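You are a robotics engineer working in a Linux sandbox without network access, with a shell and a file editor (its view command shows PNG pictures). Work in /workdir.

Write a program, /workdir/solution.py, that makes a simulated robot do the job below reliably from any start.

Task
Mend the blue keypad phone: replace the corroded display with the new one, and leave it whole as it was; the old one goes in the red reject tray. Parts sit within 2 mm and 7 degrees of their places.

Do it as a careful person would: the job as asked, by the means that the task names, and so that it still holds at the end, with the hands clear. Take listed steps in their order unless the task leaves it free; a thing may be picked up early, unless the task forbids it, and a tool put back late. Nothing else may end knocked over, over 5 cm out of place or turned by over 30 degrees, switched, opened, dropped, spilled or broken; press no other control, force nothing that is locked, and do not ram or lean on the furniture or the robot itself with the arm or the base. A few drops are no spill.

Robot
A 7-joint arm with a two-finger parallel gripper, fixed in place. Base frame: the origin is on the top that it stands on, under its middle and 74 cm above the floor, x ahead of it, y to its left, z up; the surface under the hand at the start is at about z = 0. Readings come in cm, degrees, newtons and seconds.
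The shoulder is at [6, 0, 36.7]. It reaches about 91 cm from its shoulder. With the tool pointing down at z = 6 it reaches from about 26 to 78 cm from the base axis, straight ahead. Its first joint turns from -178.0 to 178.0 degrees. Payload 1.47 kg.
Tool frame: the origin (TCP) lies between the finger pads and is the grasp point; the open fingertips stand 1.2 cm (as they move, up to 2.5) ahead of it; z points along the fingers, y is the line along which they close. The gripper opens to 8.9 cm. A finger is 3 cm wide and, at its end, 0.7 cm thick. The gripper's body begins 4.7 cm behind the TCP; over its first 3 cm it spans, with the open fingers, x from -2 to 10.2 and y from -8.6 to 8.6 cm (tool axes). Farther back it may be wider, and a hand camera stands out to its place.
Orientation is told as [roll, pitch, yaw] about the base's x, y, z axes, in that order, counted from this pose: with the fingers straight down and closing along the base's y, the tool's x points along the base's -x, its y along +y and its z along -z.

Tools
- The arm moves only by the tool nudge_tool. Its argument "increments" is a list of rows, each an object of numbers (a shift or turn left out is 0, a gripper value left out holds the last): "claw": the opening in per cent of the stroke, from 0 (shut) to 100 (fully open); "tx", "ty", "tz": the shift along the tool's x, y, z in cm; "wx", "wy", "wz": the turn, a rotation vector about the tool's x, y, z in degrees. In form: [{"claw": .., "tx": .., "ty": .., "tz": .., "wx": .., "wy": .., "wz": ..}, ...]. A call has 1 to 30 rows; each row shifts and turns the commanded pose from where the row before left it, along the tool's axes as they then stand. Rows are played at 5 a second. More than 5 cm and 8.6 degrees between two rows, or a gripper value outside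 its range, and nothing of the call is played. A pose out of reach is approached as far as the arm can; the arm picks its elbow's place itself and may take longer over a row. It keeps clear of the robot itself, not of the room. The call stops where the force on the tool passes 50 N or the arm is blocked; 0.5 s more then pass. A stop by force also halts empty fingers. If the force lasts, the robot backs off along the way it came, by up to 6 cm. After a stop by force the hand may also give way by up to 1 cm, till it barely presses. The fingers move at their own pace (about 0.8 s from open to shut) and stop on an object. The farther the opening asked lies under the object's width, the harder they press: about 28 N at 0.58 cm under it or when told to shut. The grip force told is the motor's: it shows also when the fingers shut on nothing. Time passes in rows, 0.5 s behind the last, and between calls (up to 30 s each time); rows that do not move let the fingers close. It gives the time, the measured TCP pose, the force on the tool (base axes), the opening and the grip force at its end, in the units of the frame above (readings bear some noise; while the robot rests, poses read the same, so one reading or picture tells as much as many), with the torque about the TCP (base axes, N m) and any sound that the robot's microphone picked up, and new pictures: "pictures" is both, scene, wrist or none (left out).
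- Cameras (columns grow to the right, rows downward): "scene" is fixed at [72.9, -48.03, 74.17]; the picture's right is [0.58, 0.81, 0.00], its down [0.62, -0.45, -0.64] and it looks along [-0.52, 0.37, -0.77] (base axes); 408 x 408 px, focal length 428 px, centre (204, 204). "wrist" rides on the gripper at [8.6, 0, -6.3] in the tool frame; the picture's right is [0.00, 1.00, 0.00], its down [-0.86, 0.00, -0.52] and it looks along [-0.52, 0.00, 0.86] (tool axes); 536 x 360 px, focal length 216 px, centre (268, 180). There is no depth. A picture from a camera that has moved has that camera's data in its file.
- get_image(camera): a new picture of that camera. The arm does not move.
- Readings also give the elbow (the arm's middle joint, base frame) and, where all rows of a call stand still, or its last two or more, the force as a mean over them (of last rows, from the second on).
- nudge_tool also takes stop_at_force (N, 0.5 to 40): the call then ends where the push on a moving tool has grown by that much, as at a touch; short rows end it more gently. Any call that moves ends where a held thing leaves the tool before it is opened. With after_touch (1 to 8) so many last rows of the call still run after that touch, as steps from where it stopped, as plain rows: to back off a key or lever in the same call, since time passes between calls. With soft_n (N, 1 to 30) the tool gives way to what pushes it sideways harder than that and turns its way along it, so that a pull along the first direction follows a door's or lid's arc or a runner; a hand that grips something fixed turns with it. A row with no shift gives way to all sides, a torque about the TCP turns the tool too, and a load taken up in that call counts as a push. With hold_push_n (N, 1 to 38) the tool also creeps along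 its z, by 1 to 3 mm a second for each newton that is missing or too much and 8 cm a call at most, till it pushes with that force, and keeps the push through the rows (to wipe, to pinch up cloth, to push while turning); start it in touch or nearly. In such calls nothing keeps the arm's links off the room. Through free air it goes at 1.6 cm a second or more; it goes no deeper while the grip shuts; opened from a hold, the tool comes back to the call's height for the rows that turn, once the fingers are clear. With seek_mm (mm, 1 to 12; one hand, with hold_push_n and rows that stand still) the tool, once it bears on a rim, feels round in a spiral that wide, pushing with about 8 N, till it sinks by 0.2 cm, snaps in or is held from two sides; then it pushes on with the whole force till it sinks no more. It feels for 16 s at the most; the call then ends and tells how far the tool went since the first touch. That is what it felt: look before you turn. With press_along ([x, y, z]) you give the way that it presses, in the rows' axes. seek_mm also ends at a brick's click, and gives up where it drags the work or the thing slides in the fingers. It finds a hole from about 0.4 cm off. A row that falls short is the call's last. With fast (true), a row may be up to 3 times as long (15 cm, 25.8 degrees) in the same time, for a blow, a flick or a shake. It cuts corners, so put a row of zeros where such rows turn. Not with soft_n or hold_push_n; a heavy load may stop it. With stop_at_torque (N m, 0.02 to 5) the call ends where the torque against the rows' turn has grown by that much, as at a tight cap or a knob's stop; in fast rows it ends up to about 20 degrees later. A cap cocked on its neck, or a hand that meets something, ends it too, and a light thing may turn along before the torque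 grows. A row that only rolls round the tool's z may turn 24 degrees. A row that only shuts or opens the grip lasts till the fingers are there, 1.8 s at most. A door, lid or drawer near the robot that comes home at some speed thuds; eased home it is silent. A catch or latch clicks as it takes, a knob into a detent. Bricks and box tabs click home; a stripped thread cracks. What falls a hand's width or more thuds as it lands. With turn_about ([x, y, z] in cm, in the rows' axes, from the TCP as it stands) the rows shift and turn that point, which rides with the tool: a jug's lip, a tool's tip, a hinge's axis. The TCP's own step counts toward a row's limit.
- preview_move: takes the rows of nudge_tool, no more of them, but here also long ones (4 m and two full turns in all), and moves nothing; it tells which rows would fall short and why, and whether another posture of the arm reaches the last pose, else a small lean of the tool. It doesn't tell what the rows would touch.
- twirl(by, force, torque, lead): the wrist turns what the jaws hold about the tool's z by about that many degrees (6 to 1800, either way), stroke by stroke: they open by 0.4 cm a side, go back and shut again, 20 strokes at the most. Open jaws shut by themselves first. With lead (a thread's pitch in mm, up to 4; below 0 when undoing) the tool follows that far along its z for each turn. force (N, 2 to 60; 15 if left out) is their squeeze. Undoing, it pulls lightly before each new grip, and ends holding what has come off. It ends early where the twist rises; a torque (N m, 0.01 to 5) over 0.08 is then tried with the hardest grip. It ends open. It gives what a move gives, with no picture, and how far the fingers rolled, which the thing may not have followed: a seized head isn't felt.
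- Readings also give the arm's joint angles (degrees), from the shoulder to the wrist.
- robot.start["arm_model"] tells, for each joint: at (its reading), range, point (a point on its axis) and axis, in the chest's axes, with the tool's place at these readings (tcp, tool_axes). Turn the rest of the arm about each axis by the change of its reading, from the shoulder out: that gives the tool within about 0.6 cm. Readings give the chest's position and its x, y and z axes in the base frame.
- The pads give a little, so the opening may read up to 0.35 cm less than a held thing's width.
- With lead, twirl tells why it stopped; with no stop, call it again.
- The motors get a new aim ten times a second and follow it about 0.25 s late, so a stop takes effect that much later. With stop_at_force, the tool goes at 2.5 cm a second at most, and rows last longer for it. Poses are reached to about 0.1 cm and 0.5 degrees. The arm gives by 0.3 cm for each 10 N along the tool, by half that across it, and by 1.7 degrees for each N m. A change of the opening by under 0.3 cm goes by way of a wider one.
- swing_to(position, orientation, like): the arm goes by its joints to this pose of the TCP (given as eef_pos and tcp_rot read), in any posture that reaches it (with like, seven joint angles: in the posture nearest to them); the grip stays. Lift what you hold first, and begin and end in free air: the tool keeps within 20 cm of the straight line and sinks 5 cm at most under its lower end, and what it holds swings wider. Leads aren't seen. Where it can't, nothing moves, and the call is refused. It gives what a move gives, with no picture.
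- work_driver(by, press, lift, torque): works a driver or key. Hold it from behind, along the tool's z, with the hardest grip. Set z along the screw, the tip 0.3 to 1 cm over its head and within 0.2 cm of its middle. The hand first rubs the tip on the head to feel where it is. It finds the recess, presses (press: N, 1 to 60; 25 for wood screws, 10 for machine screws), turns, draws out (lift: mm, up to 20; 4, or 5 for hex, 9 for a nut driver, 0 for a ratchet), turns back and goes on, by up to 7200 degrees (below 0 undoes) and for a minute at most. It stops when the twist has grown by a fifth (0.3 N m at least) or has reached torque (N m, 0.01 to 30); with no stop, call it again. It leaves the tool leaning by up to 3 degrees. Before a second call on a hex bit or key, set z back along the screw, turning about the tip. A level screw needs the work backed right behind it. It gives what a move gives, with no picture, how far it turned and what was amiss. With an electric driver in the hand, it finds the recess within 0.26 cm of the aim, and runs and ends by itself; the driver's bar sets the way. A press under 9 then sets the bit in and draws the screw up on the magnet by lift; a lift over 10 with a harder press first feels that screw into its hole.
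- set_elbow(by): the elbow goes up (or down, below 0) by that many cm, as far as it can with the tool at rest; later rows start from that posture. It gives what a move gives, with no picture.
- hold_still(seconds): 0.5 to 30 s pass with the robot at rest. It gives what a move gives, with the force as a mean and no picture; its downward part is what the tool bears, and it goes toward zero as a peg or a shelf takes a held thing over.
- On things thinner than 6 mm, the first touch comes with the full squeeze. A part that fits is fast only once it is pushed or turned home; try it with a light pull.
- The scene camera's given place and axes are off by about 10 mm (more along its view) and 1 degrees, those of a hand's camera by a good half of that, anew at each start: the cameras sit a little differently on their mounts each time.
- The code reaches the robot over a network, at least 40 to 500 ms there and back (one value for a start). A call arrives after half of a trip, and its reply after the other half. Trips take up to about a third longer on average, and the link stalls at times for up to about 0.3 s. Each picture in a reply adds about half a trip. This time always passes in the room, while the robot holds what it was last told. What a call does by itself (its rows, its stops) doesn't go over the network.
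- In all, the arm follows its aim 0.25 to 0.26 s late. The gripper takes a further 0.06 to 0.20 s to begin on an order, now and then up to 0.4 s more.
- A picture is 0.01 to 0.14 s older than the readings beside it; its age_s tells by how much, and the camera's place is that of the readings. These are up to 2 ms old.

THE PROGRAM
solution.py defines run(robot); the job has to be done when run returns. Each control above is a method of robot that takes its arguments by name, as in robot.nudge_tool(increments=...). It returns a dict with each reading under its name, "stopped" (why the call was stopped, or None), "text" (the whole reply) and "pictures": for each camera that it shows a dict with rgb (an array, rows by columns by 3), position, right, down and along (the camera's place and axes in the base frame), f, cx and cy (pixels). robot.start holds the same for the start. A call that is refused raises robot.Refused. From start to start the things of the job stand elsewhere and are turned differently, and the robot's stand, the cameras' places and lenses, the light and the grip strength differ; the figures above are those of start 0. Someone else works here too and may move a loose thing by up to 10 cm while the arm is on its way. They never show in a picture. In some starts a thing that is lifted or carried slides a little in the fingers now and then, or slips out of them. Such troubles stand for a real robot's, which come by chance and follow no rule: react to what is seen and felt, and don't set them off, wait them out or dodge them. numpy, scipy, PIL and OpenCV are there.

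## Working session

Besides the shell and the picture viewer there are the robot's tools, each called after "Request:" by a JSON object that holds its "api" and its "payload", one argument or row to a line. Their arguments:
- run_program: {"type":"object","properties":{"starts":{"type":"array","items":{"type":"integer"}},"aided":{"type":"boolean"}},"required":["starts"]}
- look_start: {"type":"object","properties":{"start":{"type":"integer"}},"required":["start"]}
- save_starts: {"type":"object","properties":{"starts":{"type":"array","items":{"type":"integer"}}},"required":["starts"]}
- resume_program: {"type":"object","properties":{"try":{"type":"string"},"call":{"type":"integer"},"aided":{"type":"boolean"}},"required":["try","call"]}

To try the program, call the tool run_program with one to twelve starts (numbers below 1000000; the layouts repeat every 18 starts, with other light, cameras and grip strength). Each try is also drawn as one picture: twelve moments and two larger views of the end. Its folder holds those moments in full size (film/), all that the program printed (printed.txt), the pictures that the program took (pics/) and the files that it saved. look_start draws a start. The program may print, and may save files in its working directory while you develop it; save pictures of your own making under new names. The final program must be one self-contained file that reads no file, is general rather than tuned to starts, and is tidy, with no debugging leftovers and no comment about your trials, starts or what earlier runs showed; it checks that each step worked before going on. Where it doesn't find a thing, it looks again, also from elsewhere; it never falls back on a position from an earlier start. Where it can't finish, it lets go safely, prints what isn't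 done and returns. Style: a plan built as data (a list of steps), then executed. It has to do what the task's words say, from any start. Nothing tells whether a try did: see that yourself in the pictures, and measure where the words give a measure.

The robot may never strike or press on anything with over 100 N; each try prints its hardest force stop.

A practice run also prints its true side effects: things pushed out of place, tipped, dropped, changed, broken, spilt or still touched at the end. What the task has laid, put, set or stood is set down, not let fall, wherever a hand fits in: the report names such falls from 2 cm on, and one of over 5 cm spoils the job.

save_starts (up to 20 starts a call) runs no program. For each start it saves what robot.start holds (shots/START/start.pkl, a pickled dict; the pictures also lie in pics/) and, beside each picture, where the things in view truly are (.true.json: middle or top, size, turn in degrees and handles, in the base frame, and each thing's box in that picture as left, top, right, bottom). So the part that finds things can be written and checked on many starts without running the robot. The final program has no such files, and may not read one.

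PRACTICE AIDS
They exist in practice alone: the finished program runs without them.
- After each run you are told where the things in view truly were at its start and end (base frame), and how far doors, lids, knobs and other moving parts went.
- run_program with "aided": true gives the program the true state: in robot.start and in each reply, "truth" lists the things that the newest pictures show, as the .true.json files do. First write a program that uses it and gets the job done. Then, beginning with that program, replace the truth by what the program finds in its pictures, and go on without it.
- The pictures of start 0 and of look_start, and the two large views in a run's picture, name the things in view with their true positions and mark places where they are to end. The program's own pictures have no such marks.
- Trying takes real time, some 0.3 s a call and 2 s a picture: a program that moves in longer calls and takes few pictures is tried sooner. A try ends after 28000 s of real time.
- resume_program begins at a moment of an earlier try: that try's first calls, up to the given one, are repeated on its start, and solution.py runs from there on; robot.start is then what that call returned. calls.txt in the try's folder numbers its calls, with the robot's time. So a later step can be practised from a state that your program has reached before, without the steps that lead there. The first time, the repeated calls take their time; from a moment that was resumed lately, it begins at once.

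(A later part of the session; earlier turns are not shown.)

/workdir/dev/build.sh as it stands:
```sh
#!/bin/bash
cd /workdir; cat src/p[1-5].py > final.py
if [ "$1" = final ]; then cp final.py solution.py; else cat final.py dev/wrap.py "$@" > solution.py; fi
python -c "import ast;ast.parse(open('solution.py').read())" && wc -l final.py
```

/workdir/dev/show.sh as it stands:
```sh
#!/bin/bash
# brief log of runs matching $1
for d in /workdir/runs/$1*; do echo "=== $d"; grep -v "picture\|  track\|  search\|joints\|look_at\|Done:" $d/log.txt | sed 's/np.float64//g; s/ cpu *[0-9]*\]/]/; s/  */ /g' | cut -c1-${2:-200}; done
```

```bash
cd /workdir; cat src/p5.py
```

```text
# ---------------------------------------------------------------- the job

SEEN, GLIMPSED = 0.62, 0.4
# How far a thing may be from where it is believed to be: three shifts and three turns.
FLAT = (0.5, 0.5, 0.01, 0.1, 0.1, 3)
LEVEL = (0.8, 0.8, 0.05, 0.3, 0.3, 6)
BETWEEN = (0.2, 0.1, 0.01, 0.1, 0.1, 1)
SLID = (0.6, 0.1, 0.4, 1.5, 8, 1.5)
NEARBY = (0.3, 0.3, 0.15, 1.5, 1.5, 2.5)
ANYHOW = (0.6, 0.6, 0.6, 8, 8, 6)


class Mender:
    """Finds, takes and puts the parts, and checks each time that it has worked."""

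    def __init__(self, robot):
        self.arm, self.bench = Arm(robot), Bench()
        self.first_pose = self.arm.pose
        self.first_view = self.overview = self.arm.view(robot.start["pictures"]["wrist"])
        self.scene_view = View(robot.start["pictures"]["scene"], self.arm.scene)
        self.load = None

    # ---- getting about

    def way_to(self, goal, width, onward=()):
        """A free route to a pose that the arm can follow, together with the legs onward from it, or None."""
        ways = self.bench.ways(self.arm.pose, goal, width, self.load)
        return next((way for way in itertools.islice(ways, 4) if self.arm.can_drive([*way, *onward])), None)

    def drive(self, way):
        self.arm.drive(way, 2.5 if self.load else 4.5)
        self.check_load()

    def travel(self, goal):
        """Go to a pose by a free route; tells whether there was one."""
        way = self.way_to(goal, self.arm.width)
        if way is not None:
            self.drive(way)
        return way is not None

    def regroup(self, bearing):
        """Take the empty hand up into free air, at this bearing if it can get there, and straighten the arm."""
        now = polar(self.arm.pose)
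        for station in ([bearing, 31, 32, 0, 0, 0], [now[0], 31, 32, 0, 0, now[5]], now + [0, 3, 16, 0, 0, 0]):
            if self.travel(from_polar(np.array(station))):
                return self.arm.straighten()

    def unwind(self):
        if self.arm.is_wound() and not self.load:
            self.regroup(polar(self.arm.pose)[0])

    def check_load(self):
        if self.load and self.arm.width < self.load.grasp.grip.width - 0.4:
            raise Slip("the part is no longer between the fingers")

    # ---- looking

    def look(self, hide_load=True):
        view = self.arm.look()
        if self.bench.leaflet.frame is not None:
            view.hide(self.bench.leaflet.corners(), 2)
        if self.load and hide_load:
            view.hide(place(self.arm.pose @ self.load.held, self.load.part.shape.edges), 6)
        return view

    def look_at(self, point, height, apart_from=None):
        """A view of a point from the nearest pose that shows it and its surroundings, or None."""
        height, marks = 7 if self.load else height, np.arange(-12, 12.1, 2)
        spots = np.array(list(itertools.product(point[0] + marks, point[1] + marks, [height],
                                                [0], [0], range(0, 360, 30))))
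        tools = twist(spots) @ DOWN
        eyes = tools @ inverse(self.first_pose) @ self.first_view.frame
        around = point + np.array([(x, y, 0) for x in (-4, 0, 4) for y in (-4, 0, 4)])
        pixels = self.first_view.project(around, eye=eyes)
        hidden = 1 - self.first_view.shows(pixels.reshape(-1, 2)).reshape(len(tools), -1).mean(axis=1)
        cost = (np.linalg.norm(eyes[:, :3, 3] - point, axis=1) + 20 * hidden + np.abs(polar(tools)[:, 5]) / 30
                + np.linalg.norm(pixels[:, 4] - self.first_view.centre, axis=1) / 40
                + 2 * np.maximum(0, 24 - polar(tools)[:, 1]))
        usable = self.bench.passable(tools, STROKE, self.load) & (hidden < 0.5)
        if apart_from is not None:
            usable &= np.linalg.norm(eyes[:, :3, 3] - apart_from.frame[:3, 3], axis=1) > 8
        rays = twist(np.c_[np.linspace(point, eyes[usable, :3, 3], 12)[3:].reshape(-1, 3),
                           np.zeros((9 * usable.sum(), 3))])
        usable[usable] = ~collides(rays, [((-1, 1),) * 3], self.bench.obstacles()).reshape(9, -1)[1:].any(axis=0)
        self.unwind()
        for tool in tools[usable][np.argsort(cost[usable])][:40:5]:
            if self.travel(tool):
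                if not self.load:
                    self.arm.set_opening(STROKE)
                view = self.look()
                self.bench.chart(view)
                return view
        return None

    def confirm(self, thing, view):
        """Whether a view shows a thing about where it is believed to be; corrects its pose if so."""
        frame, score = track(thing.shape, thing.frame, [view], NEARBY if thing.seat else LEVEL)
        thing.sure = score > SEEN
        if thing.sure:
            self.note(thing, frame, [view])
        return thing.sure

    def note(self, thing, frame, views):
        """Take a measured pose as the thing's own, made exact in height where it lies flat."""
        bench, flat = self.bench, thing.resting(frame)
        if flat is not None:
            frame = levelled(polish(thing.shape, flat, views, flat, np.array(FLAT)), flat[2, 3])
        thing.frame, thing.sure = frame, True
        if thing is bench.new_display and frame[2, 3] == STAND_TOP:
            bench.stand.frame = levelled(frame)

    def close_up(self, part, expected):
        """Pose of a part between the fingers.  Its expected height and tilt stand unless it has plainly slid."""
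        view = self.look(hide_load=False)
        frame, score = track(part.shape, expected, [view], BETWEEN)
        slid, slid_score = track(part.shape, frame, [view], SLID)
        if slid_score > score and np.abs(offset(expected, slid)[2:5] / [0.17, 2, 2.5]).max() > 1:
            frame, score = slid, slid_score
        if score < SEEN:
            raise Trouble(f"the {part.name} cannot be made out between the fingers")
        return frame

    def likely_spots(self, thing, heights):
        """Points to look at for a thing, and from how high: its last place, hints from afar, then all around."""
        if thing.frame is not None:
            yield thing.frame[:3, 3], 10
        afar = self.arm.look_from_afar()
        if self.bench.leaflet.frame is not None:
            afar.hide(self.bench.leaflet.corners(), 2)
        for view in (afar, self.overview):
            for frame, score in search(thing.shape, view, heights, LEVEL, 2)[:1]:
                if score > GLIMPSED:
                    yield frame[:3, 3], 10
        for spot in ((0, 0), (17, 3), (-20, 0), (0, -12), (-20, -12), (17, -12), (20, 14), (-35, 0), (30, 0)):
            yield place(self.bench.phone.frame, np.array([[*spot, 0]]))[0], 18

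    def find(self, thing):
        """Search for a thing until two close views agree on its pose."""
        heights, spread = ((0, 0.6, 1.3, 2.0, 2.7, 3.5), ANYHOW) if thing.seat else ((0,), LEVEL)
        for point, height in self.likely_spots(thing, heights):
            for _ in range(3):
                first = self.look_at(point, height)
                found = search(thing.shape, first, heights, spread) if first else []
                if not found or found[0][1] < GLIMPSED:
                    break
                moved = np.linalg.norm(found[0][0][:2, 3] - point[:2])
                point, was_close, height = found[0][0][:3, 3], height == 10 and moved < 4, 10
                if was_close:
                    second = self.look_at(point, height, first)
                    views = [first, second] if second else [first]
                    found += search(thing.shape, second, heights, spread, 2) if second else []
                    frame, score = max((track(thing.shape, frame, views, spread) for frame, _ in found),
                                       key=lambda fit: fit[1])
                    if score > SEEN:
                        return self.note(thing, track(thing.shape, frame, views, np.multiply(spread, 0.5))[0], views)
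                    break
        raise Lost(f"the {thing.name} was not found")

    # ---- the first look round

    def rise_over(self, point):
        """Go above a point, higher than anything on the bench, and turn the camera outward there."""
        start, goal = polar(self.arm.pose), polar(pose(*point) @ DOWN)
        up = np.r_[start[0], max(start[1], 31), max(start[2], 32), start[3:]]
        across = np.r_[goal[0], max(goal[1], 31), up[2:]]
        self.drive(legs([start, up, across, np.r_[across[:2], 32, 0, 0, 0]]))

    def find_phone(self):
        """Find the phone and the leaflet from high up."""
        bench, arm = self.bench, self.arm
        hints = [hint for view in (self.first_view, self.scene_view) for hint in search(PHONE, view, [0], LEVEL, 2)]
        frame, score = max(hints, key=lambda hint: hint[1], default=(None, 0))
        self.rise_over(frame[:3, 3] if score > SEEN else self.scene_view.lift(self.scene_view.centre[None], 0)[0])
        overhead = arm.pose
        for turn in (0, 70, -70):
            arm.move(overhead @ pose(yaw=turn), 4)
            view = arm.look()
            for thing in (bench.phone, bench.leaflet):
                found = search(thing.shape, view, [0], LEVEL, 4) if thing.frame is None else []
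                if found and found[0][1] > 0.68:
                    thing.frame = levelled(found[0][0])
                    if thing is bench.phone:
                        self.overview = view
                        view.learn_table(thing.frame)
                        self.scene_view.learn_table(thing.frame)
            if bench.phone.frame is not None and bench.leaflet.frame is not None:
                break
        if bench.phone.frame is None:
            raise Lost("the phone was not found")

    def survey(self):
        """Measure the phone closely, the camera's own error with it, and chart the free table around it."""
        bench, views = self.bench, [self.overview]
        bearing, radius = polar(bench.phone.frame @ DOWN)[:2]
        for aside, out, height, turn in ((0, 5, 19, 0), (-2, 2, 11, 90), (0, 2, 9, 0), (2, 2, 11, -90)):
            station = np.array([bearing + np.degrees(aside / radius), max(radius, 22) + out, height, 0, 0, turn])
            if self.travel(from_polar(station)):
                views.append(self.arm.look())
        phone = calibrate(views, bench.phone.frame)
        if len(views) < 3 or quality(PHONE, phone, views) < SEEN:
            raise Trouble("the phone could not be measured")
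        bench.phone.frame = max((phone, phone @ pose(yaw=180)),
                                key=lambda frame: quality(COVER, frame @ bench.cover.seat.frame, views[1:]))
        for part in (bench.cover, bench.housing, bench.board, bench.old_display):
            part.frame = bench.phone.frame @ part.seat.frame
            part.sure = part.seated = True
        if bench.leaflet.frame is not None:
            bench.leaflet.frame = levelled(track(LEAFLET, bench.leaflet.frame, views, LEVEL)[0])
        for view in views:
            bench.chart(view)
            if bench.leaflet.frame is not None:
                view.hide(bench.leaflet.corners(), 2)

    def find_supplies(self):
        for thing in (self.bench.new_display, self.bench.tray):
            self.find(thing)

    # ---- taking

    def options(self, part, target):
        """Grasps that might do, best first, each with the place to bring the part to: the target or a halfway stop."""
        options, halfway = [], self.resting_place(part)
        for cost, grasp in self.bench.free_grasps(part):
            tool = self.bench.phone.frame @ part.seat.frame @ grasp.frame
            if part.seated:
                cost += 10 * (abs(polar(tool)[5]) > 110) + 20 * (not fits_phone(grasp.grip))
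            if not target.exact or (fits_phone(grasp.grip) and tool[:3, 0] @ part.seat.tool[:3, 0] > 0):
                options.append((cost, grasp, target))
            if type(halfway) is not type(target):
                options.append((cost + 7, grasp, halfway))
        return [option[1:] for option in sorted(options, key=lambda option: option[0])]

    def choose(self, part, target):
        """The best grasp and stop with which the part can be taken and brought on, and the way to it; or None."""
        bench, arm, goals, tries = self.bench, self.arm, {}, 0
        for grasp, stop in self.options(part, target):
            tool, load = part.frame @ grasp.frame, Load(part, grasp, grasp.held)
            clear = bench.over(tool, load, tool[:3, 2])
            if clear is None or not bench.passable((tool @ BACK)[None], grasp.opening, None)[0]:
                continue
            if stop not in goals:
                goals[stop] = stop.goals()
            places = list(itertools.islice(stop.approaches(goals[stop], load), 4))
            if not places:
                continue
            if abs(arm.width - grasp.opening) > 0.3:
                arm.set_opening(grasp.opening)
            there_and_back = [tool[None], clear[None]]
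            way = self.way_to(tool @ BACK, grasp.opening, there_and_back)
            for goal, over in places if way is not None else ():
                carry = next(bench.ways(clear, over, grasp.grip.width, load), None)
                if carry is not None and arm.can_drive([*way, clear[None], *carry, (goal @ inverse(grasp.held))[None]]):
                    return grasp, way, stop
            tries += 1
            if tries == 30:
                break
        return None

    def take(self, part, grasp, way):
        """Go to the part, look at it once more, grip it and lift it."""
        arm, grip, expected = self.arm, grasp.grip, part.frame
        arm.set_opening(grasp.opening)
        self.drive(way)
        if not self.confirm(part, self.look()) or distance(part.frame, expected) > 0.8:
            raise Trouble(f"the {part.name} is not where it was")
        tool, part.sure = part.frame @ grasp.frame, False
        arm.move(tool @ pose(z=-2.0))
        touched = arm.feel(tool, tool[:3, 2], 0.4 if grip.feel else 0.05)
        miss = offset(tool, arm.pose)
        if touched and miss[2] < -0.3:
            raise Trouble(f"the fingers met something beside the {part.name}")
        if part.seat.seen is None:
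            part.seat.seen, part.seat.tool = self.close_up(part, part.frame), tool
        part.seated = False
        arm.set_opening(grip.width - 0.6)
        if abs(arm.width - grip.width) > 0.35:
            arm.set_opening(grasp.opening)
            raise Trouble(f"the fingers did not close on the {part.name}")
        self.load = Load(part, grasp, pose(x=-miss[0], z=-miss[2]) @ grasp.held)
        clear = self.bench.over(arm.pose, self.load, tool[:3, 2])
        arm.move(arm.pose @ pose(z=-1.0), 0.12)
        self.check_load()
        if clear is not None:
            arm.move(clear, 0.5)

    # ---- putting

    def carry(self, target):
        """Bring the load over the best free goal of the target; gives that goal."""
        self.load.part.frame = self.arm.pose @ self.load.held
        for goal, over in itertools.islice(target.approaches(target.goals(), self.load), 6):
            if self.travel(over):
                return goal
        raise Trouble(f"there is no way to carry the {self.load.part.name} to its place")

    def put(self, target):
        """Set the load down at the target, where things may have been moved meanwhile, and let go of it."""
        bench, part = self.bench, self.load.part
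        for _ in range(3):
            goal = self.carry(target)
            if target.base is bench.tray:
                before = bench.tray.frame
                if not self.confirm(bench.tray, self.look()):
                    self.find(bench.tray)
                if distance(before, bench.tray.frame) > 0.5:
                    continue
            tool = goal @ inverse(self.load.held)
            touched = self.arm.feel(tool, SINK, 0.6)
            self.check_load()
            if touched and self.arm.pose[2, 3] < tool[2, 3] + 0.7:
                self.release()
                self.arm.move(self.arm.pose @ BACK, 0.7)
                self.confirm(part, self.look())
                return
            self.arm.move(raised(tool, CRUISE + 0.2))
            for thing in [target.base] if target.base else [bench.tray, bench.new_display]:
                if thing is not part:
                    self.find(thing)
        raise Trouble(f"the {part.name} could not be set down")

    def release(self):
        part, grasp, held = self.load
        part.frame, self.load = self.arm.pose @ held, None
        self.arm.set_opening(grasp.opening)

    def fit(self, target):
        """Put the load into its seat in the phone, and check that it lies there as it did, and has latched."""
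        arm, part, snaps = self.arm, self.load.part, self.arm.snaps
        self.carry(target)
        self.insert(target)
        if part.seat.latches and arm.snaps == snaps:
            arm.sink(0.7, 12)
        self.release()
        part.frame = self.close_up(part, part.seat.seen)
        aside, above, _ = target.miss(part.frame)
        arm.move(arm.pose @ BACK, 0.7)
        part.sure = self.confirm(part, self.look())
        if not part.seat.latches:
            part.seated = aside < 0.17 and above < 0.11
        elif aside < 0.25 and above < 0.6:
            part.seated = arm.snaps > snaps or self.press_home(part)
        if not part.seated:
            raise Trouble(f"the {part.name} does not lie in its seat")

    def insert(self, target):
        """Lower the load into its seat, at spots farther and farther from the aim until it goes all the way."""
        arm, (part, grasp, _) = self.arm, self.load
        clear, play = (1.0, 0.35) if part.seat.latches else (0.5, 0.07)
        for attempt in range(12):
            held = inverse(arm.pose) @ self.close_up(part, arm.pose @ self.load.held)
            self.load = Load(part, grasp, held)
            spiral = 0.045 * np.sqrt(attempt) * np.exp(2.4j * attempt)
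            goal = part.seat.seen @ pose(spiral.real, spiral.imag)
            tool = raised(goal @ inverse(held), 0.15)
            if not self.bench.has_room(tool[None], part, grasp.grip.width, grasp.opening)[0]:
                raise Trouble(f"the {part.name} has slid too far in the fingers")
            arm.line_up(raised(goal, clear), held)
            arm.sink(clear + 0.4)
            self.check_load()
            if target.miss(arm.pose @ held)[2] < play:
                return
            arm.move(raised(arm.pose, clear + 0.2), 0.15)
        raise Trouble(f"the {part.name} does not go into its seat")

    def press_home(self, part):
        """Press a part down with the shut fingertips; tells whether its latches snapped."""
        arm, snaps, top = self.arm, self.arm.snaps, part.shape.solids[:, 2, 1].max()
        tool = min((part.seat.seen @ pose(z=top + fingertip(0), yaw=side) @ DOWN for side in (0, 180)),
                   key=lambda tool: abs(polar(tool)[5]))
        if self.travel(raised(tool, 2.0)):
            arm.set_opening(0)
            for force in (20, 32):
                if arm.snaps == snaps:
                    arm.feel(tool, SINK, 1.6, force)
            arm.move(raised(tool, 2.0))
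        return arm.snaps > snaps

    # ---- mishaps

    def resting_place(self, part):
        return (OnBattery if part is self.bench.board else OnTable)(self.bench, part)

    def lay_down(self):
        """Lower the load where it is until it rests on something, and let go."""
        self.arm.feel(raised(self.arm.pose, -(self.arm.pose @ self.load.held)[2, 3]), SINK, 0.3)
        self.release()

    def recover(self, trouble):
        """After a mishap, end with empty fingers above the bench."""
        if self.load:
            part = self.load.part
            try:
                if not isinstance(trouble, Slip):
                    return self.put(self.resting_place(part))
            except Slip:
                pass
            except Trouble:
                with contextlib.suppress(Trouble):
                    if self.load:
                        self.lay_down()
            if self.load:
                self.release()
            part.frame, part.sure = levelled(part.frame), False
        for _ in range(2):
            with contextlib.suppress(Trouble):
                return self.arm.move(self.arm.pose @ pose(z=min(0, max(-3.5, self.arm.pose[2, 3] - 9))))

    # ---- the steps

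    def transfer(self, name, destination):
        """Bring a part to its destination, whatever slips or shifts on the way."""
        part = getattr(self.bench, name)
        target = destination(self.bench, part)
        for _ in range(14):
            try:
                if not (part.sure or part.seated):
                    self.find(part)
                if target.reached():
                    return
                self.unwind()
                choice = self.choose(part, target)
                if choice is None:
                    self.regroup(polar(part.frame @ DOWN)[0])
                    choice = self.choose(part, target)
                if choice is None:
                    part.sure = False
                    raise Trouble(f"there is no way to take hold of the {part.name}")
                grasp, way, stop = choice
                self.take(part, grasp, way)
                (self.fit if stop.exact else self.put)(stop)
            except Lost:
                raise
            except Trouble as trouble:
                print(f"Trying again: {trouble}.")
                self.recover(trouble)
        raise Trouble(f"the {part.name} could not be brought to its place")

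    def stand_clear(self):
        """Lift the open hand well above the work."""
        station = polar(self.arm.pose)
        self.arm.set_opening(STROKE)
        self.travel(from_polar(np.r_[station[0], max(station[1], 28), max(station[2], 18), 0, 0, 0]))


Step = namedtuple("Step", "title action arguments", defaults=((),))
PLAN = [
    Step("find the phone", Mender.find_phone),
    Step("measure the phone and the room around it", Mender.survey),
    Step("find the new display and the reject tray", Mender.find_supplies),
    Step("take off the battery cover", Mender.transfer, ("cover", OnTable)),
    Step("take out the inner housing with the battery", Mender.transfer, ("housing", OnTable)),
    Step("lift out the circuit board", Mender.transfer, ("board", OnBattery)),
    Step("put the corroded display in the reject tray", Mender.transfer, ("old_display", InTray)),
    Step("seat the new display", Mender.transfer, ("new_display", InPhone)),
    Step("put the circuit board back on its pins", Mender.transfer, ("board", InPhone)),
    Step("snap the inner housing back", Mender.transfer, ("housing", InPhone)),
    Step("snap the battery cover back", Mender.transfer, ("cover", InPhone)),
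    Step("move the hand clear", Mender.stand_clear),
]


def run(robot):
    mender = Mender(robot)
    for index, step in enumerate(PLAN):
        try:
            step.action(mender, *step.arguments)
        except (Trouble, robot.Refused) as trouble:
            print(f"Stopped: {trouble}.")
            print("Not done:", "; ".join(later.title for later in PLAN[index:]) + ".")
            with contextlib.suppress(Trouble, robot.Refused):
                mender.recover(trouble)
            return
        print(f"Done: {step.title}.")
```

```bash
cd /workdir; dev/build.sh
```

```text
1499 final.py
```

Request:
{"api": "run_program", "payload": {
  "starts": [2,17,10,4],
  "aided": true
}}

```text
start 2: the program ran to its end; ended at 461 s after 313 calls; force stops 0; side effects: none; picture: runs/033_start2/film.png
truly, at the start (base frame, cm): new display middle [-7.5, -15.8, 1.6], turned 146.0 degrees; phone fascia middle [10.6, -24.7, 2.2], turned 135.0 degrees; grey inner housing middle [10.6, -24.7, 2.7], turned 135.0 degrees; blue battery cover middle [10.6, -24.7, 3.7], turned 135.0 degrees; tray top [23.9, -41.2, 0.4], turned 167.0 degrees; leaflet middle [-3.8, -41.8, 13.3], turned 135.0 degrees; red reject tray middle [23.9, -41.2, 1.0], turned 167.0 degrees; small parts board middle [-7.5, -15.8, 0.7], turned 146.0 degrees
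truly, at the end (base frame, cm): phone fascia middle [10.6, -24.7, 2.2], turned 135.0 degrees; grey inner housing middle [10.6, -24.7, 2.7], turned 135.0 degrees; blue battery cover middle [10.6, -24.7, 3.7], turned 135.0 degrees; corroded display middle [23.7, -41.0, 0.7], turned 136.0 degrees; tray top [23.9, -41.2, 0.4], turned 167.0 degrees; leaflet middle [-3.8, -41.8, 13.3], turned 135.0 degrees; red reject tray middle [23.9, -41.2, 1.0], turned 167.0 degrees; small parts board middle [-7.5, -15.8, 0.7], turned 146.0 degrees
Done: find the phone.
Done: measure the phone and the room around it.
Done: find the new display and the reject tray.
Done: take off the battery cover.
Done: take out the inner housing with the battery.
Done: lift out the circuit board.
Done: put the corroded display in the reject tray.
Trying again: the part slipped out of the fingers.
Trying again: the part slipped out of the fingers.
Trying again: the new display is not where it was.
Trying again: the fingers did not close on the new display.
Done: seat the new display.
Done: put the circuit board back on its pins.
Done: snap the inner housing back.
Done: snap the battery cover back.
Done: move the hand clear.

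start 17: the program ran to its end; ended at 374 s after 238 calls; force stops 0; side effects: none; picture: runs/033_start17/film.png
truly, at the start (base frame, cm): new display middle [16.7, -5.6, 1.6], turned -141.0 degrees; phone fascia middle [30.0, -5.0, 2.2], turned 180.0 degrees; grey inner housing middle [30.0, -5.0, 2.7], turned 180.0 degrees; blue battery cover middle [30.0, -5.0, 3.7], turned 180.0 degrees; tray top [52.8, 1.4, 0.4], turned -145.0 degrees; leaflet middle [29.9, -27.0, 13.3], turned 179.0 degrees; small parts board middle [16.6, -5.6, 0.7], turned -141.0 degrees
truly, at the end (base frame, cm): phone fascia middle [30.0, -5.0, 2.2], turned 180.0 degrees; grey inner housing middle [30.0, -5.0, 2.7], turned -180.0 degrees; blue battery cover middle [30.0, -5.0, 3.7], turned -180.0 degrees; corroded display middle [52.8, 1.3, 0.7], turned -174.0 degrees; tray top [52.8, 1.4, 0.4], turned -145.0 degrees; leaflet middle [29.9, -27.0, 13.3], turned 179.0 degrees; small parts board middle [16.6, -5.6, 0.7], turned -141.0 degrees; red reject tray middle [52.8, 1.4, 1.0], turned -145.0 degrees
Done: find the phone.
Done: measure the phone and the room around it.
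Done: find the new display and the reject tray.
Done: take off the battery cover.
Done: take out the inner housing with the battery.
Done: lift out the circuit board.
Done: put the corroded display in the reject tray.
Done: seat the new display.
Done: put the circuit board back on its pins.
Done: snap the inner housing back.
Done: snap the battery cover back.
Done: move the hand clear.

start 10: the program ran to its end; ended at 411 s after 232 calls; force stops 0; side effects: none; picture: runs/033_start10/film.png
truly, at the start (base frame, cm): new display middle [18.1, 2.0, 1.6], turned -104.0 degrees; grey inner housing middle [24.7, 17.7, 2.7], turned -135.0 degrees; blue battery cover middle [24.7, 17.7, 3.7], turned -135.0 degrees; tray top [37.7, 37.7, 0.4], turned -112.0 degrees; leaflet middle [40.6, 1.9, 13.3], turned -135.0 degrees; small parts board middle [18.1, 2.0, 0.7], turned -104.0 degrees; red reject tray middle [37.7, 37.7, 1.0], turned -112.0 degrees
truly, at the end (base frame, cm): grey inner housing middle [24.7, 17.7, 2.7], turned -135.0 degrees; blue battery cover middle [24.7, 17.7, 3.7], turned -135.0 degrees; corroded display middle [37.7, 37.9, 0.7], turned -142.0 degrees; tray top [37.7, 37.7, 0.4], turned -112.0 degrees; leaflet middle [40.6, 1.9, 13.3], turned -135.0 degrees; small parts board middle [18.1, 2.0, 0.7], turned -104.0 degrees; red reject tray middle [37.7, 37.7, 1.0], turned -112.0 degrees
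Done: find the phone.
Done: measure the phone and the room around it.
Done: find the new display and the reject tray.
Done: take off the battery cover.
Done: take out the inner housing with the battery.
Done: lift out the circuit board.
Done: put the corroded display in the reject tray.
Done: seat the new display.
Done: put the circuit board back on its pins.
Done: snap the inner housing back.
Done: snap the battery cover back.
Done: move the hand clear.

start 4: the program ran to its end; ended at 392 s after 250 calls; force stops 0; side effects: none; picture: runs/033_start4/film.png
truly, at the start (base frame, cm): new display middle [7.0, -16.1, 1.6], turned 178.0 degrees; phone fascia middle [25.0, -10.0, 2.2], turned 180.0 degrees; grey inner housing middle [25.0, -10.0, 2.7], turned 180.0 degrees; blue battery cover middle [25.0, -10.0, 3.7], turned 180.0 degrees; tray top [49.4, -13.5, 0.4], turned 162.0 degrees
truly, at the end (base frame, cm): phone fascia middle [25.0, -10.0, 2.2], turned 180.0 degrees; grey inner housing middle [25.0, -10.0, 2.7], turned -180.0 degrees; blue battery cover middle [25.0, -10.0, 3.7], turned -180.0 degrees; corroded display middle [49.6, -13.4, 0.7], turned -167.0 degrees; tray top [49.4, -13.5, 0.4], turned 162.0 degrees; leaflet middle [25.7, -32.0, 13.3], turned 178.0 degrees; red reject tray middle [49.4, -13.5, 1.0], turned 162.0 degrees; small parts board middle [7.0, -16.1, 0.7], turned 178.0 degrees
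Done: find the phone.
Done: measure the phone and the room around it.
Done: find the new display and the reject tray.
Done: take off the battery cover.
Done: take out the inner housing with the battery.
Done: lift out the circuit board.
Done: put the corroded display in the reject tray.
Done: seat the new display.
Done: put the circuit board back on its pins.
Done: snap the inner housing back.
Done: snap the battery cover back.
Done: move the hand clear.
```

```bash
cd /workdir; dev/show.sh 033_start2 190 | head -150
```

```text
=== /workdir/runs/033_start2
[ 28 c 11] calibrate 5 [-0.28 0.19 0.33 -0.24 0.51 0.5 ] phone [ 10.59 -24.79 0. ] 135.18479426210948 q [(1.07), (0.94), (0.97), (0.76), (0.9)] dir [(1.001), (0.83)] [ 0.08 -0.21 4.89]
[ 42 c 17] swing [-127. 0. 0. 160. 0. 20. -0.] [-126. -32. -0. 147. -0. 64. -0.] 
[ 47 c 20] noted new display (19.20 6.41 1.27 yaw 10.5 tilt 0.0) TRUE (19.17 6.38 1.30 yaw 10.8 tilt 0)
[ 67 c 26] swing [-67. 0. 0. 160. 0. 20. -1.] [-68. -32. 1. 147. 1. 64. -1.] 
[ 70 c 29] noted reject tray (-20.98 2.23 0.00 yaw 31.5 tilt 0.0) TRUE (-21.01 2.26 0.00 yaw 31.8 tilt 0)
[ 75 c 30] choose battery cover OnTable ((5.6, 0.1, 0, 0.0, False, 0, 0, False, 0.0), 6.6, 'psi 35', 'OnTable')
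[ 80 c 33] noted battery cover (-0.02 -0.01 3.30 yaw -0.2 tilt 0.0) TRUE (0.05 -0.07 3.30 yaw -0.2 tilt 0)
[ 84 c 35] feel False F 2.5 miss [ 0.07 -0.03 0.04] None
[ 84 c 36] close_up [-0. 0.01 0. -0. -0. 0.11] vs seen False in tool [ 0.07 -0.04 -2.33 0.16 -0.16 179.94] w 6.58
[ 88 c 38] EVENT None ['heard: pop']
[ 94 c 40] carried to (-22.50 -12.00 0.00 yaw 0.0 tilt 0.0) at (-22.71 -11.93 3.09 yaw 0.0 tilt 0.2)
[ 97 c 41] feel True F 2.5 miss [ 0.14 -0.04 0.03] (-22.36 -12.03 0.03 yaw 0.0 tilt 0.2)
[ 100 c 44] noted battery cover (-22.39 -11.98 0.00 yaw 0.0 tilt 0.0) TRUE (-22.33 -12.02 0.00 yaw -0.2 tilt 0)
[ 100 c 44] choose inner housing OnTable ((5.4, 0.4, 0, 0.0, False, 0, 0, False, 0.0), 6.4, 'psi 35', 'OnTable')
[ 105 c 47] noted inner housing (-0.03 0.01 1.90 yaw 0.1 tilt 0.0) TRUE (0.05 -0.07 1.90 yaw -0.2 tilt 0)
[ 109 c 49] feel False F 2.5 miss [ 0.02 -0.03 0.02] None
[ 109 c 50] close_up [ 0.01 -0.03 0.01 -0.01 -0.03 0.01] vs seen False in tool [ 0. 0.01 -2.64 -0.2 0.17 -179.95] w 6.41
[ 115 c 52] EVENT None ['heard: pop']
[ 118 c 54] carried to (-6.00 -12.00 0.00 yaw 0.0 tilt 0.0) at (-5.84 -12.02 3.11 yaw -0.1 tilt 0.4)
[ 121 c 55] feel True F 2.5 miss [-0.09 -0.06 0.06] (-6.09 -12.05 0.06 yaw -0.1 tilt 0.2)
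[ 124 c 58] noted inner housing (-6.04 -12.07 0.00 yaw 0.1 tilt 0.0) TRUE (-6.06 -12.07 0.00 yaw -0.2 tilt 0)
[ 126 c 59] choose circuit board OnBattery ((4.5, -0.35, 0, 0.0, False, 0, 0, False, 0.0), 5.5, 'psi 35', 'OnBattery')
[ 129 c 62] noted circuit board (-0.03 0.01 2.50 yaw -0.1 tilt 0.0) TRUE (0.13 0.00 2.50 yaw -0.2 tilt 0)
[ 134 c 64] feel False F 2.5 miss [ 0.05 0.09 -0.02] None
[ 134 c 65] close_up [ 0.03 -0.02 0. 0. -0.02 0.19] vs seen False in tool [ 0.02 0.11 -2. -0.03 -0.01 -179.91] w 5.53
[ 141 c 69] carried to (-4.24 -12.06 2.00 yaw 0.1 tilt 0.0) at (-4.34 -12.05 3.18 yaw 0.0 tilt 0.0)
[ 144 c 70] feel True F 2.5 miss [ 0.11 -0.02 0.01] (-4.13 -12.08 2.01 yaw 0.1 tilt 0.1)
[ 147 c 73] noted circuit board (-4.11 -12.04 2.00 yaw -0.1 tilt 0.0) TRUE (-3.94 -12.07 2.00 yaw -0.2 tilt 0)
[ 152 c 74] choose corroded display InTray ((3.8, 0.15, 0, 0, False, 0, 0, False, 0.0), 4.8, 'psi 31', 'InTray')
[ 154 c 77] noted corroded display (-3.04 0.01 2.00 yaw 0.1 tilt 0.0) TRUE (-2.99 0.01 2.00 yaw -0.2 tilt 0)
[ 158 c 79] feel False F 2.5 miss [0.09 0.12 0.04] None
[ 158 c 80] close_up [ 0.03 -0.02 0. -0. -0.01 -0.03] vs seen False in tool [ 0.06 0.15 -2.62 -0.17 0.16 -179.97] w 4.85
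[ 167 c 84] carried to (-20.98 2.23 0.40 yaw 1.5 tilt 0.0) at (-21.15 2.24 3.20 yaw 1.4 tilt 0.3)
[ 167 c 85] noted reject tray (-21.00 2.35 0.00 yaw 31.5 tilt 0.0) TRUE (-21.01 2.26 0.00 yaw 31.8 tilt 0)
[ 171 c 86] feel True F 2.5 miss [0.22 0.07 0.07] (-20.77 2.31 0.47 yaw 1.4 tilt 0.2)
[ 174 c 89] noted corroded display (-20.75 2.31 0.40 yaw 1.4 tilt 0.0) TRUE (-20.73 2.26 0.40 yaw 0.8 tilt 0)
[ 174 c 89] choose new display InPhone ((3.8, -0.45, -1.5, 0, False, -45, 0, False, 5.5), 4.8, 'psi -90', 'OnTable')
[ 185 c 93] noted new display (19.25 6.43 1.27 yaw 11.1 tilt 0.0) TRUE (19.17 6.38 1.30 yaw 10.8 tilt 0)
[ 188 c 95] feel False F 2.5 miss [-0.74 -0.11 0.75] None
[ 197 c 99] EVENT stopped in row 13: the held thing left the tool; the commanded pose is now the measured one []
[ 197 c 99] PRINT Trying again: the part slipped out of the fingers.
[ 208 c103] swing [-93. 0. 0. 160. 0. 20. -0.] [-91. -32. -2. 148. -1. 64. 1.] 
[ 221 c112] noted new display (10.80 8.35 -0.03 yaw 21.9 tilt 7.9) TRUE (10.83 8.38 0.00 yaw 21.8 tilt 0)
[ 227 c113] choose new display InPhone ((3.8, 0.08, -1.5, 0, False, 20, 0, False, 5.833333333333333), 4.8, 'psi 84', 'OnTable')
[ 230 c116] noted new display (10.98 8.55 -0.04 yaw 23.4 tilt 6.6) TRUE (10.83 8.38 0.00 yaw 21.8 tilt 0)
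[ 234 c118] feel False F 2.5 miss [-0.01 0.03 0.07] None
[ 236 c119] EVENT stopped in row 2: the held thing left the tool; the commanded pose is now the measured one []
[ 236 c119] PRINT Trying again: the part slipped out of the fingers.
[ 242 c122] swing [-106. 0. 0. 160. 0. 20. -0.] [-105. -32. -1. 147. -0. 65. 0.] 
[ 251 c128] noted new display (10.65 8.78 0.08 yaw 20.1 tilt 6.4) TRUE (10.62 8.74 0.00 yaw 19.8 tilt 0)
[ 256 c129] choose new display InPhone ((3.8, 0.3, -0.8, 0, False, 0, 0, False, 3.8), 4.3, 'psi 85', 'InPhone')
[ 259 c132] PRINT Trying again: the new display is not where it was.
[ 261 c133] EVENT stopped in row 3: the arm was blocked (arm near the robot's body); the commanded pose is now the measured one []
[ 262 c134] EVENT stopped in row 2: the arm was blocked (arm near the robot's body); the commanded pose is now the measured one []
[ 267 c136] swing [-110. 0. 0. 160. 0. 20. 0.] [-108. -32. -2. 147. -1. 64. 1.] 
[ 275 c142] noted new display (7.63 9.05 0.04 yaw 20.1 tilt 6.3) TRUE (7.65 9.03 0.00 yaw 19.8 tilt 0)
[ 281 c143] choose new display InPhone ((4.4, 0.3, 0, 0, True, 0, -8, False, 5.0), 5.666666666666667, 'psi 163', 'OnTable')
[ 287 c146] noted new display (7.55 9.12 0.00 yaw 20.2 tilt 0.0) TRUE (7.65 9.03 0.00 yaw 19.8 tilt 0)
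[ 292 c148] feel False F 2.5 miss [ 0. -0.03 -0.07] None
[ 295 c150] PRINT Trying again: the fingers did not close on the new display.
[ 309 c157] noted new display (7.44 9.04 0.02 yaw 16.6 tilt 8.0) TRUE (7.51 9.03 0.00 yaw 16.8 tilt 0)
[ 314 c158] choose new display InPhone ((3.8, 0.08, -1.5, 0, False, 35, 0, False, 6.833333333333334), 4.8, 'psi 75', 'OnTable')
[ 318 c161] noted new display (7.74 9.16 0.02 yaw 16.9 tilt 6.4) TRUE (7.51 9.03 0.00 yaw 16.8 tilt 0)
[ 323 c163] feel False F 2.5 miss [ 0.08 -0. 0.01] None
[ 332 c167] carried to (-13.50 -4.50 0.00 yaw 0.0 tilt 0.0) at (-13.46 -4.50 2.99 yaw -0.0 tilt 0.1)
[ 335 c168] feel True F 2.5 miss [-0.03 -0.01 0.33] (-13.53 -4.51 0.33 yaw -0.0 tilt 0.1)
[ 338 c171] noted new display (-13.81 -4.44 0.00 yaw -0.3 tilt 0.0) TRUE (-13.89 -4.48 0.00 yaw -0.2 tilt 0)
[ 338 c171] choose new display InPhone ((3.8, 0.15, 0, 0, False, 0, 0, False, 0.0), 4.8, 'psi 16', 'InPhone')
[ 343 c174] noted new display (-13.91 -4.47 0.00 yaw -0.2 tilt 0.0) TRUE (-13.89 -4.48 0.00 yaw -0.2 tilt 0)
[ 347 c176] feel False F 2.5 miss [-0.05 0.01 0.02] None
[ 354 c180] carried to (-3.00 -0.00 2.00 yaw 0.0 tilt 0.0) at (-3.03 -0.14 3.23 yaw -0.3 tilt 0.1)
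[ 354 c181] close_up [-0.05 0.03 -0. -0. 0. 0.15] vs seen [-0.07 -0.11 1.23 0. -0.09 -0.18] in tool [ -0. -0.03 -2.6 0. 0. -179.85] w 3.82
[ 360 c185] lined [-0.01 -0.02 -0.05 0. -0.09 -0.08]
[ 361 c186] sink True F 2.5 z 4.62
[ 361 c186] miss [0.05 0.02 0.02] [-0.04 -0.02 0.02 0. -0.09 -0.18]
[ 363 c188] close_up [-0.01 0. 0. 0. -0.02 -0.1 ] vs seen [-0.01 0. 0. 0. -0.02 -0.1 ] in tool [ -0.03 -0.05 -2.62 0.11 -0. -179.78] w 4.82
[ 363 c188] miss [0.01 0. 0. ] [-0.01 0. 0. 0. -0.02 -0.1 ]
[ 365 c190] noted new display (-3.00 -0.01 2.00 yaw -0.2 tilt 0.0) TRUE (-2.91 -0.06 2.00 yaw -0.2 tilt 0)
[ 367 c191] choose circuit board InPhone ((4.5, -0.35, 0, 0.0, False, 0, 0, False, 0.0), 5.5, 'psi 5', 'InPhone')
[ 370 c194] noted circuit board (-4.14 -12.04 2.00 yaw -0.0 tilt 0.0) TRUE (-3.94 -12.07 2.00 yaw -0.2 tilt 0)
[ 374 c196] feel False F 2.5 miss [0.06 0.03 0.09] None
[ 381 c200] carried to (0.00 -0.00 2.50 yaw 0.0 tilt 0.0) at (0.00 -0.03 3.59 yaw 0.2 tilt 0.4)
[ 381 c201] close_up [-0.07 0.04 0.01 0.01 -0.01 0.07] vs seen [-0.06 0.02 1.09 0.3 0.31 0.18] in tool [ 0.13 -0.04 -2.1 -0.02 -0.01 -179.93] w 4.46
[ 387 c205] lined [ 0.02 0.02 0.02 -0.2 0.01 0.08]
[ 389 c206] sink True F 2.5 z 4.58
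[ 389 c206] miss [ 0.04 -0.02 -0.03] [ 0. 0.02 -0.03 -0.1 0.01 0.18]
[ 390 c208] close_up [-0.01 0. -0. -0. 0.02 0.1 ] vs seen [-0.01 0. -0. -0. 0.02 0.1 ] in tool [ 0.15 -0.03 -2.07 -0. -0.16 -179.51] w 5.43
[ 390 c208] miss [ 0.02 0. -0. ] [-0.01 0. -0. -0. 0.02 0.1 ]
[ 393 c210] noted circuit board (-0.03 -0.01 2.50 yaw -0.0 tilt 0.0) TRUE (0.13 0.00 2.50 yaw -0.2 tilt 0)
[ 395 c211] choose inner housing InPhone ((5.4, 0.4, 0, 0.0, False, 0, 0, False, 0.0), 6.4, 'psi 5', 'InPhone')
[ 398 c214] noted inner housing (-6.04 -12.07 0.00 yaw 0.1 tilt 0.0) TRUE (-6.06 -12.07 0.00 yaw -0.2 tilt 0)
[ 402 c216] feel False F 2.5 miss [ 0.08 -0.09 -0.04] None
[ 410 c220] carried to (0.00 -0.00 1.90 yaw 0.0 tilt 0.0) at (0.07 0.09 3.67 yaw 0.2 tilt 0.4)
[ 410 c221] close_up [-0. 0.04 0.01 -0. -0.06 0.27] vs seen [ 0.09 0.15 1.77 0.11 -0.44 0.42] in tool [ 0.08 -0.04 -2.58 -0.1 0. -179.73] w 5.39
[ 416 c225] lined [-0. 0. -0.04 -0.19 0.06 -0.18]
[ 418 c226] EVENT stopped in row 11: the force on the tool changed by as much as was asked; the commanded pose now lies on the row's line, as far along as the tool got ['heard: snap']
[ 418 c226] sink True F 2.5 z 4.43
[ 418 c226] miss [ 0.05 -0.04 -0.06] [-0.02 0.01 -0.06 -0.19 -0.04 -0.18]
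[ 420 c228] close_up [ 0.01 0.01 0.01 -0.01 -0.01 -0.19] vs seen [ 0.01 0.01 0.01 -0.01 -0.01 -0.19] in tool [ 0.05 -0.04 -2.51 -0.05 -0.29 -179.84] w 6.44
[ 420 c228] miss [0.03 0.01 0.01] [ 0.01 0.01 0.01 -0.01 -0.01 -0.19]
[ 423 c230] noted inner housing (-0.02 -0.00 1.90 yaw -0.1 tilt 0.0) TRUE (0.05 -0.07 1.90 yaw -0.2 tilt 0)
[ 427 c232] swing [-79. 0. 0. 160. 0. 20. 0.] [-78. -32. -2. 147. -1. 64. 1.] 
[ 427 c232] choose battery cover InPhone ((5.6, 0.1, 0, 0.0, False, 0, 0, False, 0.0), 6.6, 'psi 3', 'InPhone')
[ 432 c235] noted battery cover (-22.37 -12.03 0.00 yaw 0.1 tilt 0.0) TRUE (-22.33 -12.02 0.00 yaw -0.2 tilt 0)
[ 436 c237] feel False F 2.5 miss [-0.05 -0.03 -0.04] None
[ 445 c241] carried to (0.00 -0.00 3.30 yaw 0.0 tilt 0.0) at (-0.12 0.21 4.40 yaw 0.1 tilt 0.3)
[ 445 c242] close_up [-0.14 0.05 -0. -0.01 -0.01 0.17] vs seen [-0.24 0.27 1.09 0.2 -0.2 0.33] in tool [ 0.09 -0.05 -2.25 -0.01 0.01 -179.83] w 5.56
[ 450 c246] lined [-0. 0.01 0.01 -0.1 0.3 0.33]
[ 453 c247] EVENT stopped in row 11: the force on the tool changed by as much as was asked; the commanded pose now lies on the row's line, as far along as the tool got ['heard: snap']
[ 453 c247] sink True F 2.5 z 5.59
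[ 453 c247] miss [0.07 0.06 0.04] [-0.04 0.01 0.04 -0.1 0.2 0.33]
[ 454 c249] close_up [ 0.02 0.02 0. -0. -0. 0.25] vs seen [ 0.02 0.02 0. -0. -0. 0.25] in tool [ 0.11 -0.11 -2.36 -0.32 -0.15 -179.9 ] w 6.61
[ 454 c249] miss [0.05 0. 0. ] [ 0.02 0.02 0. -0. -0. 0.25]
[ 457 c251] noted battery cover (-0.03 -0.01 3.30 yaw 0.2 tilt 0.0) TRUE (0.05 -0.07 3.30 yaw -0.2 tilt 0)
[ 461 c253] END
```

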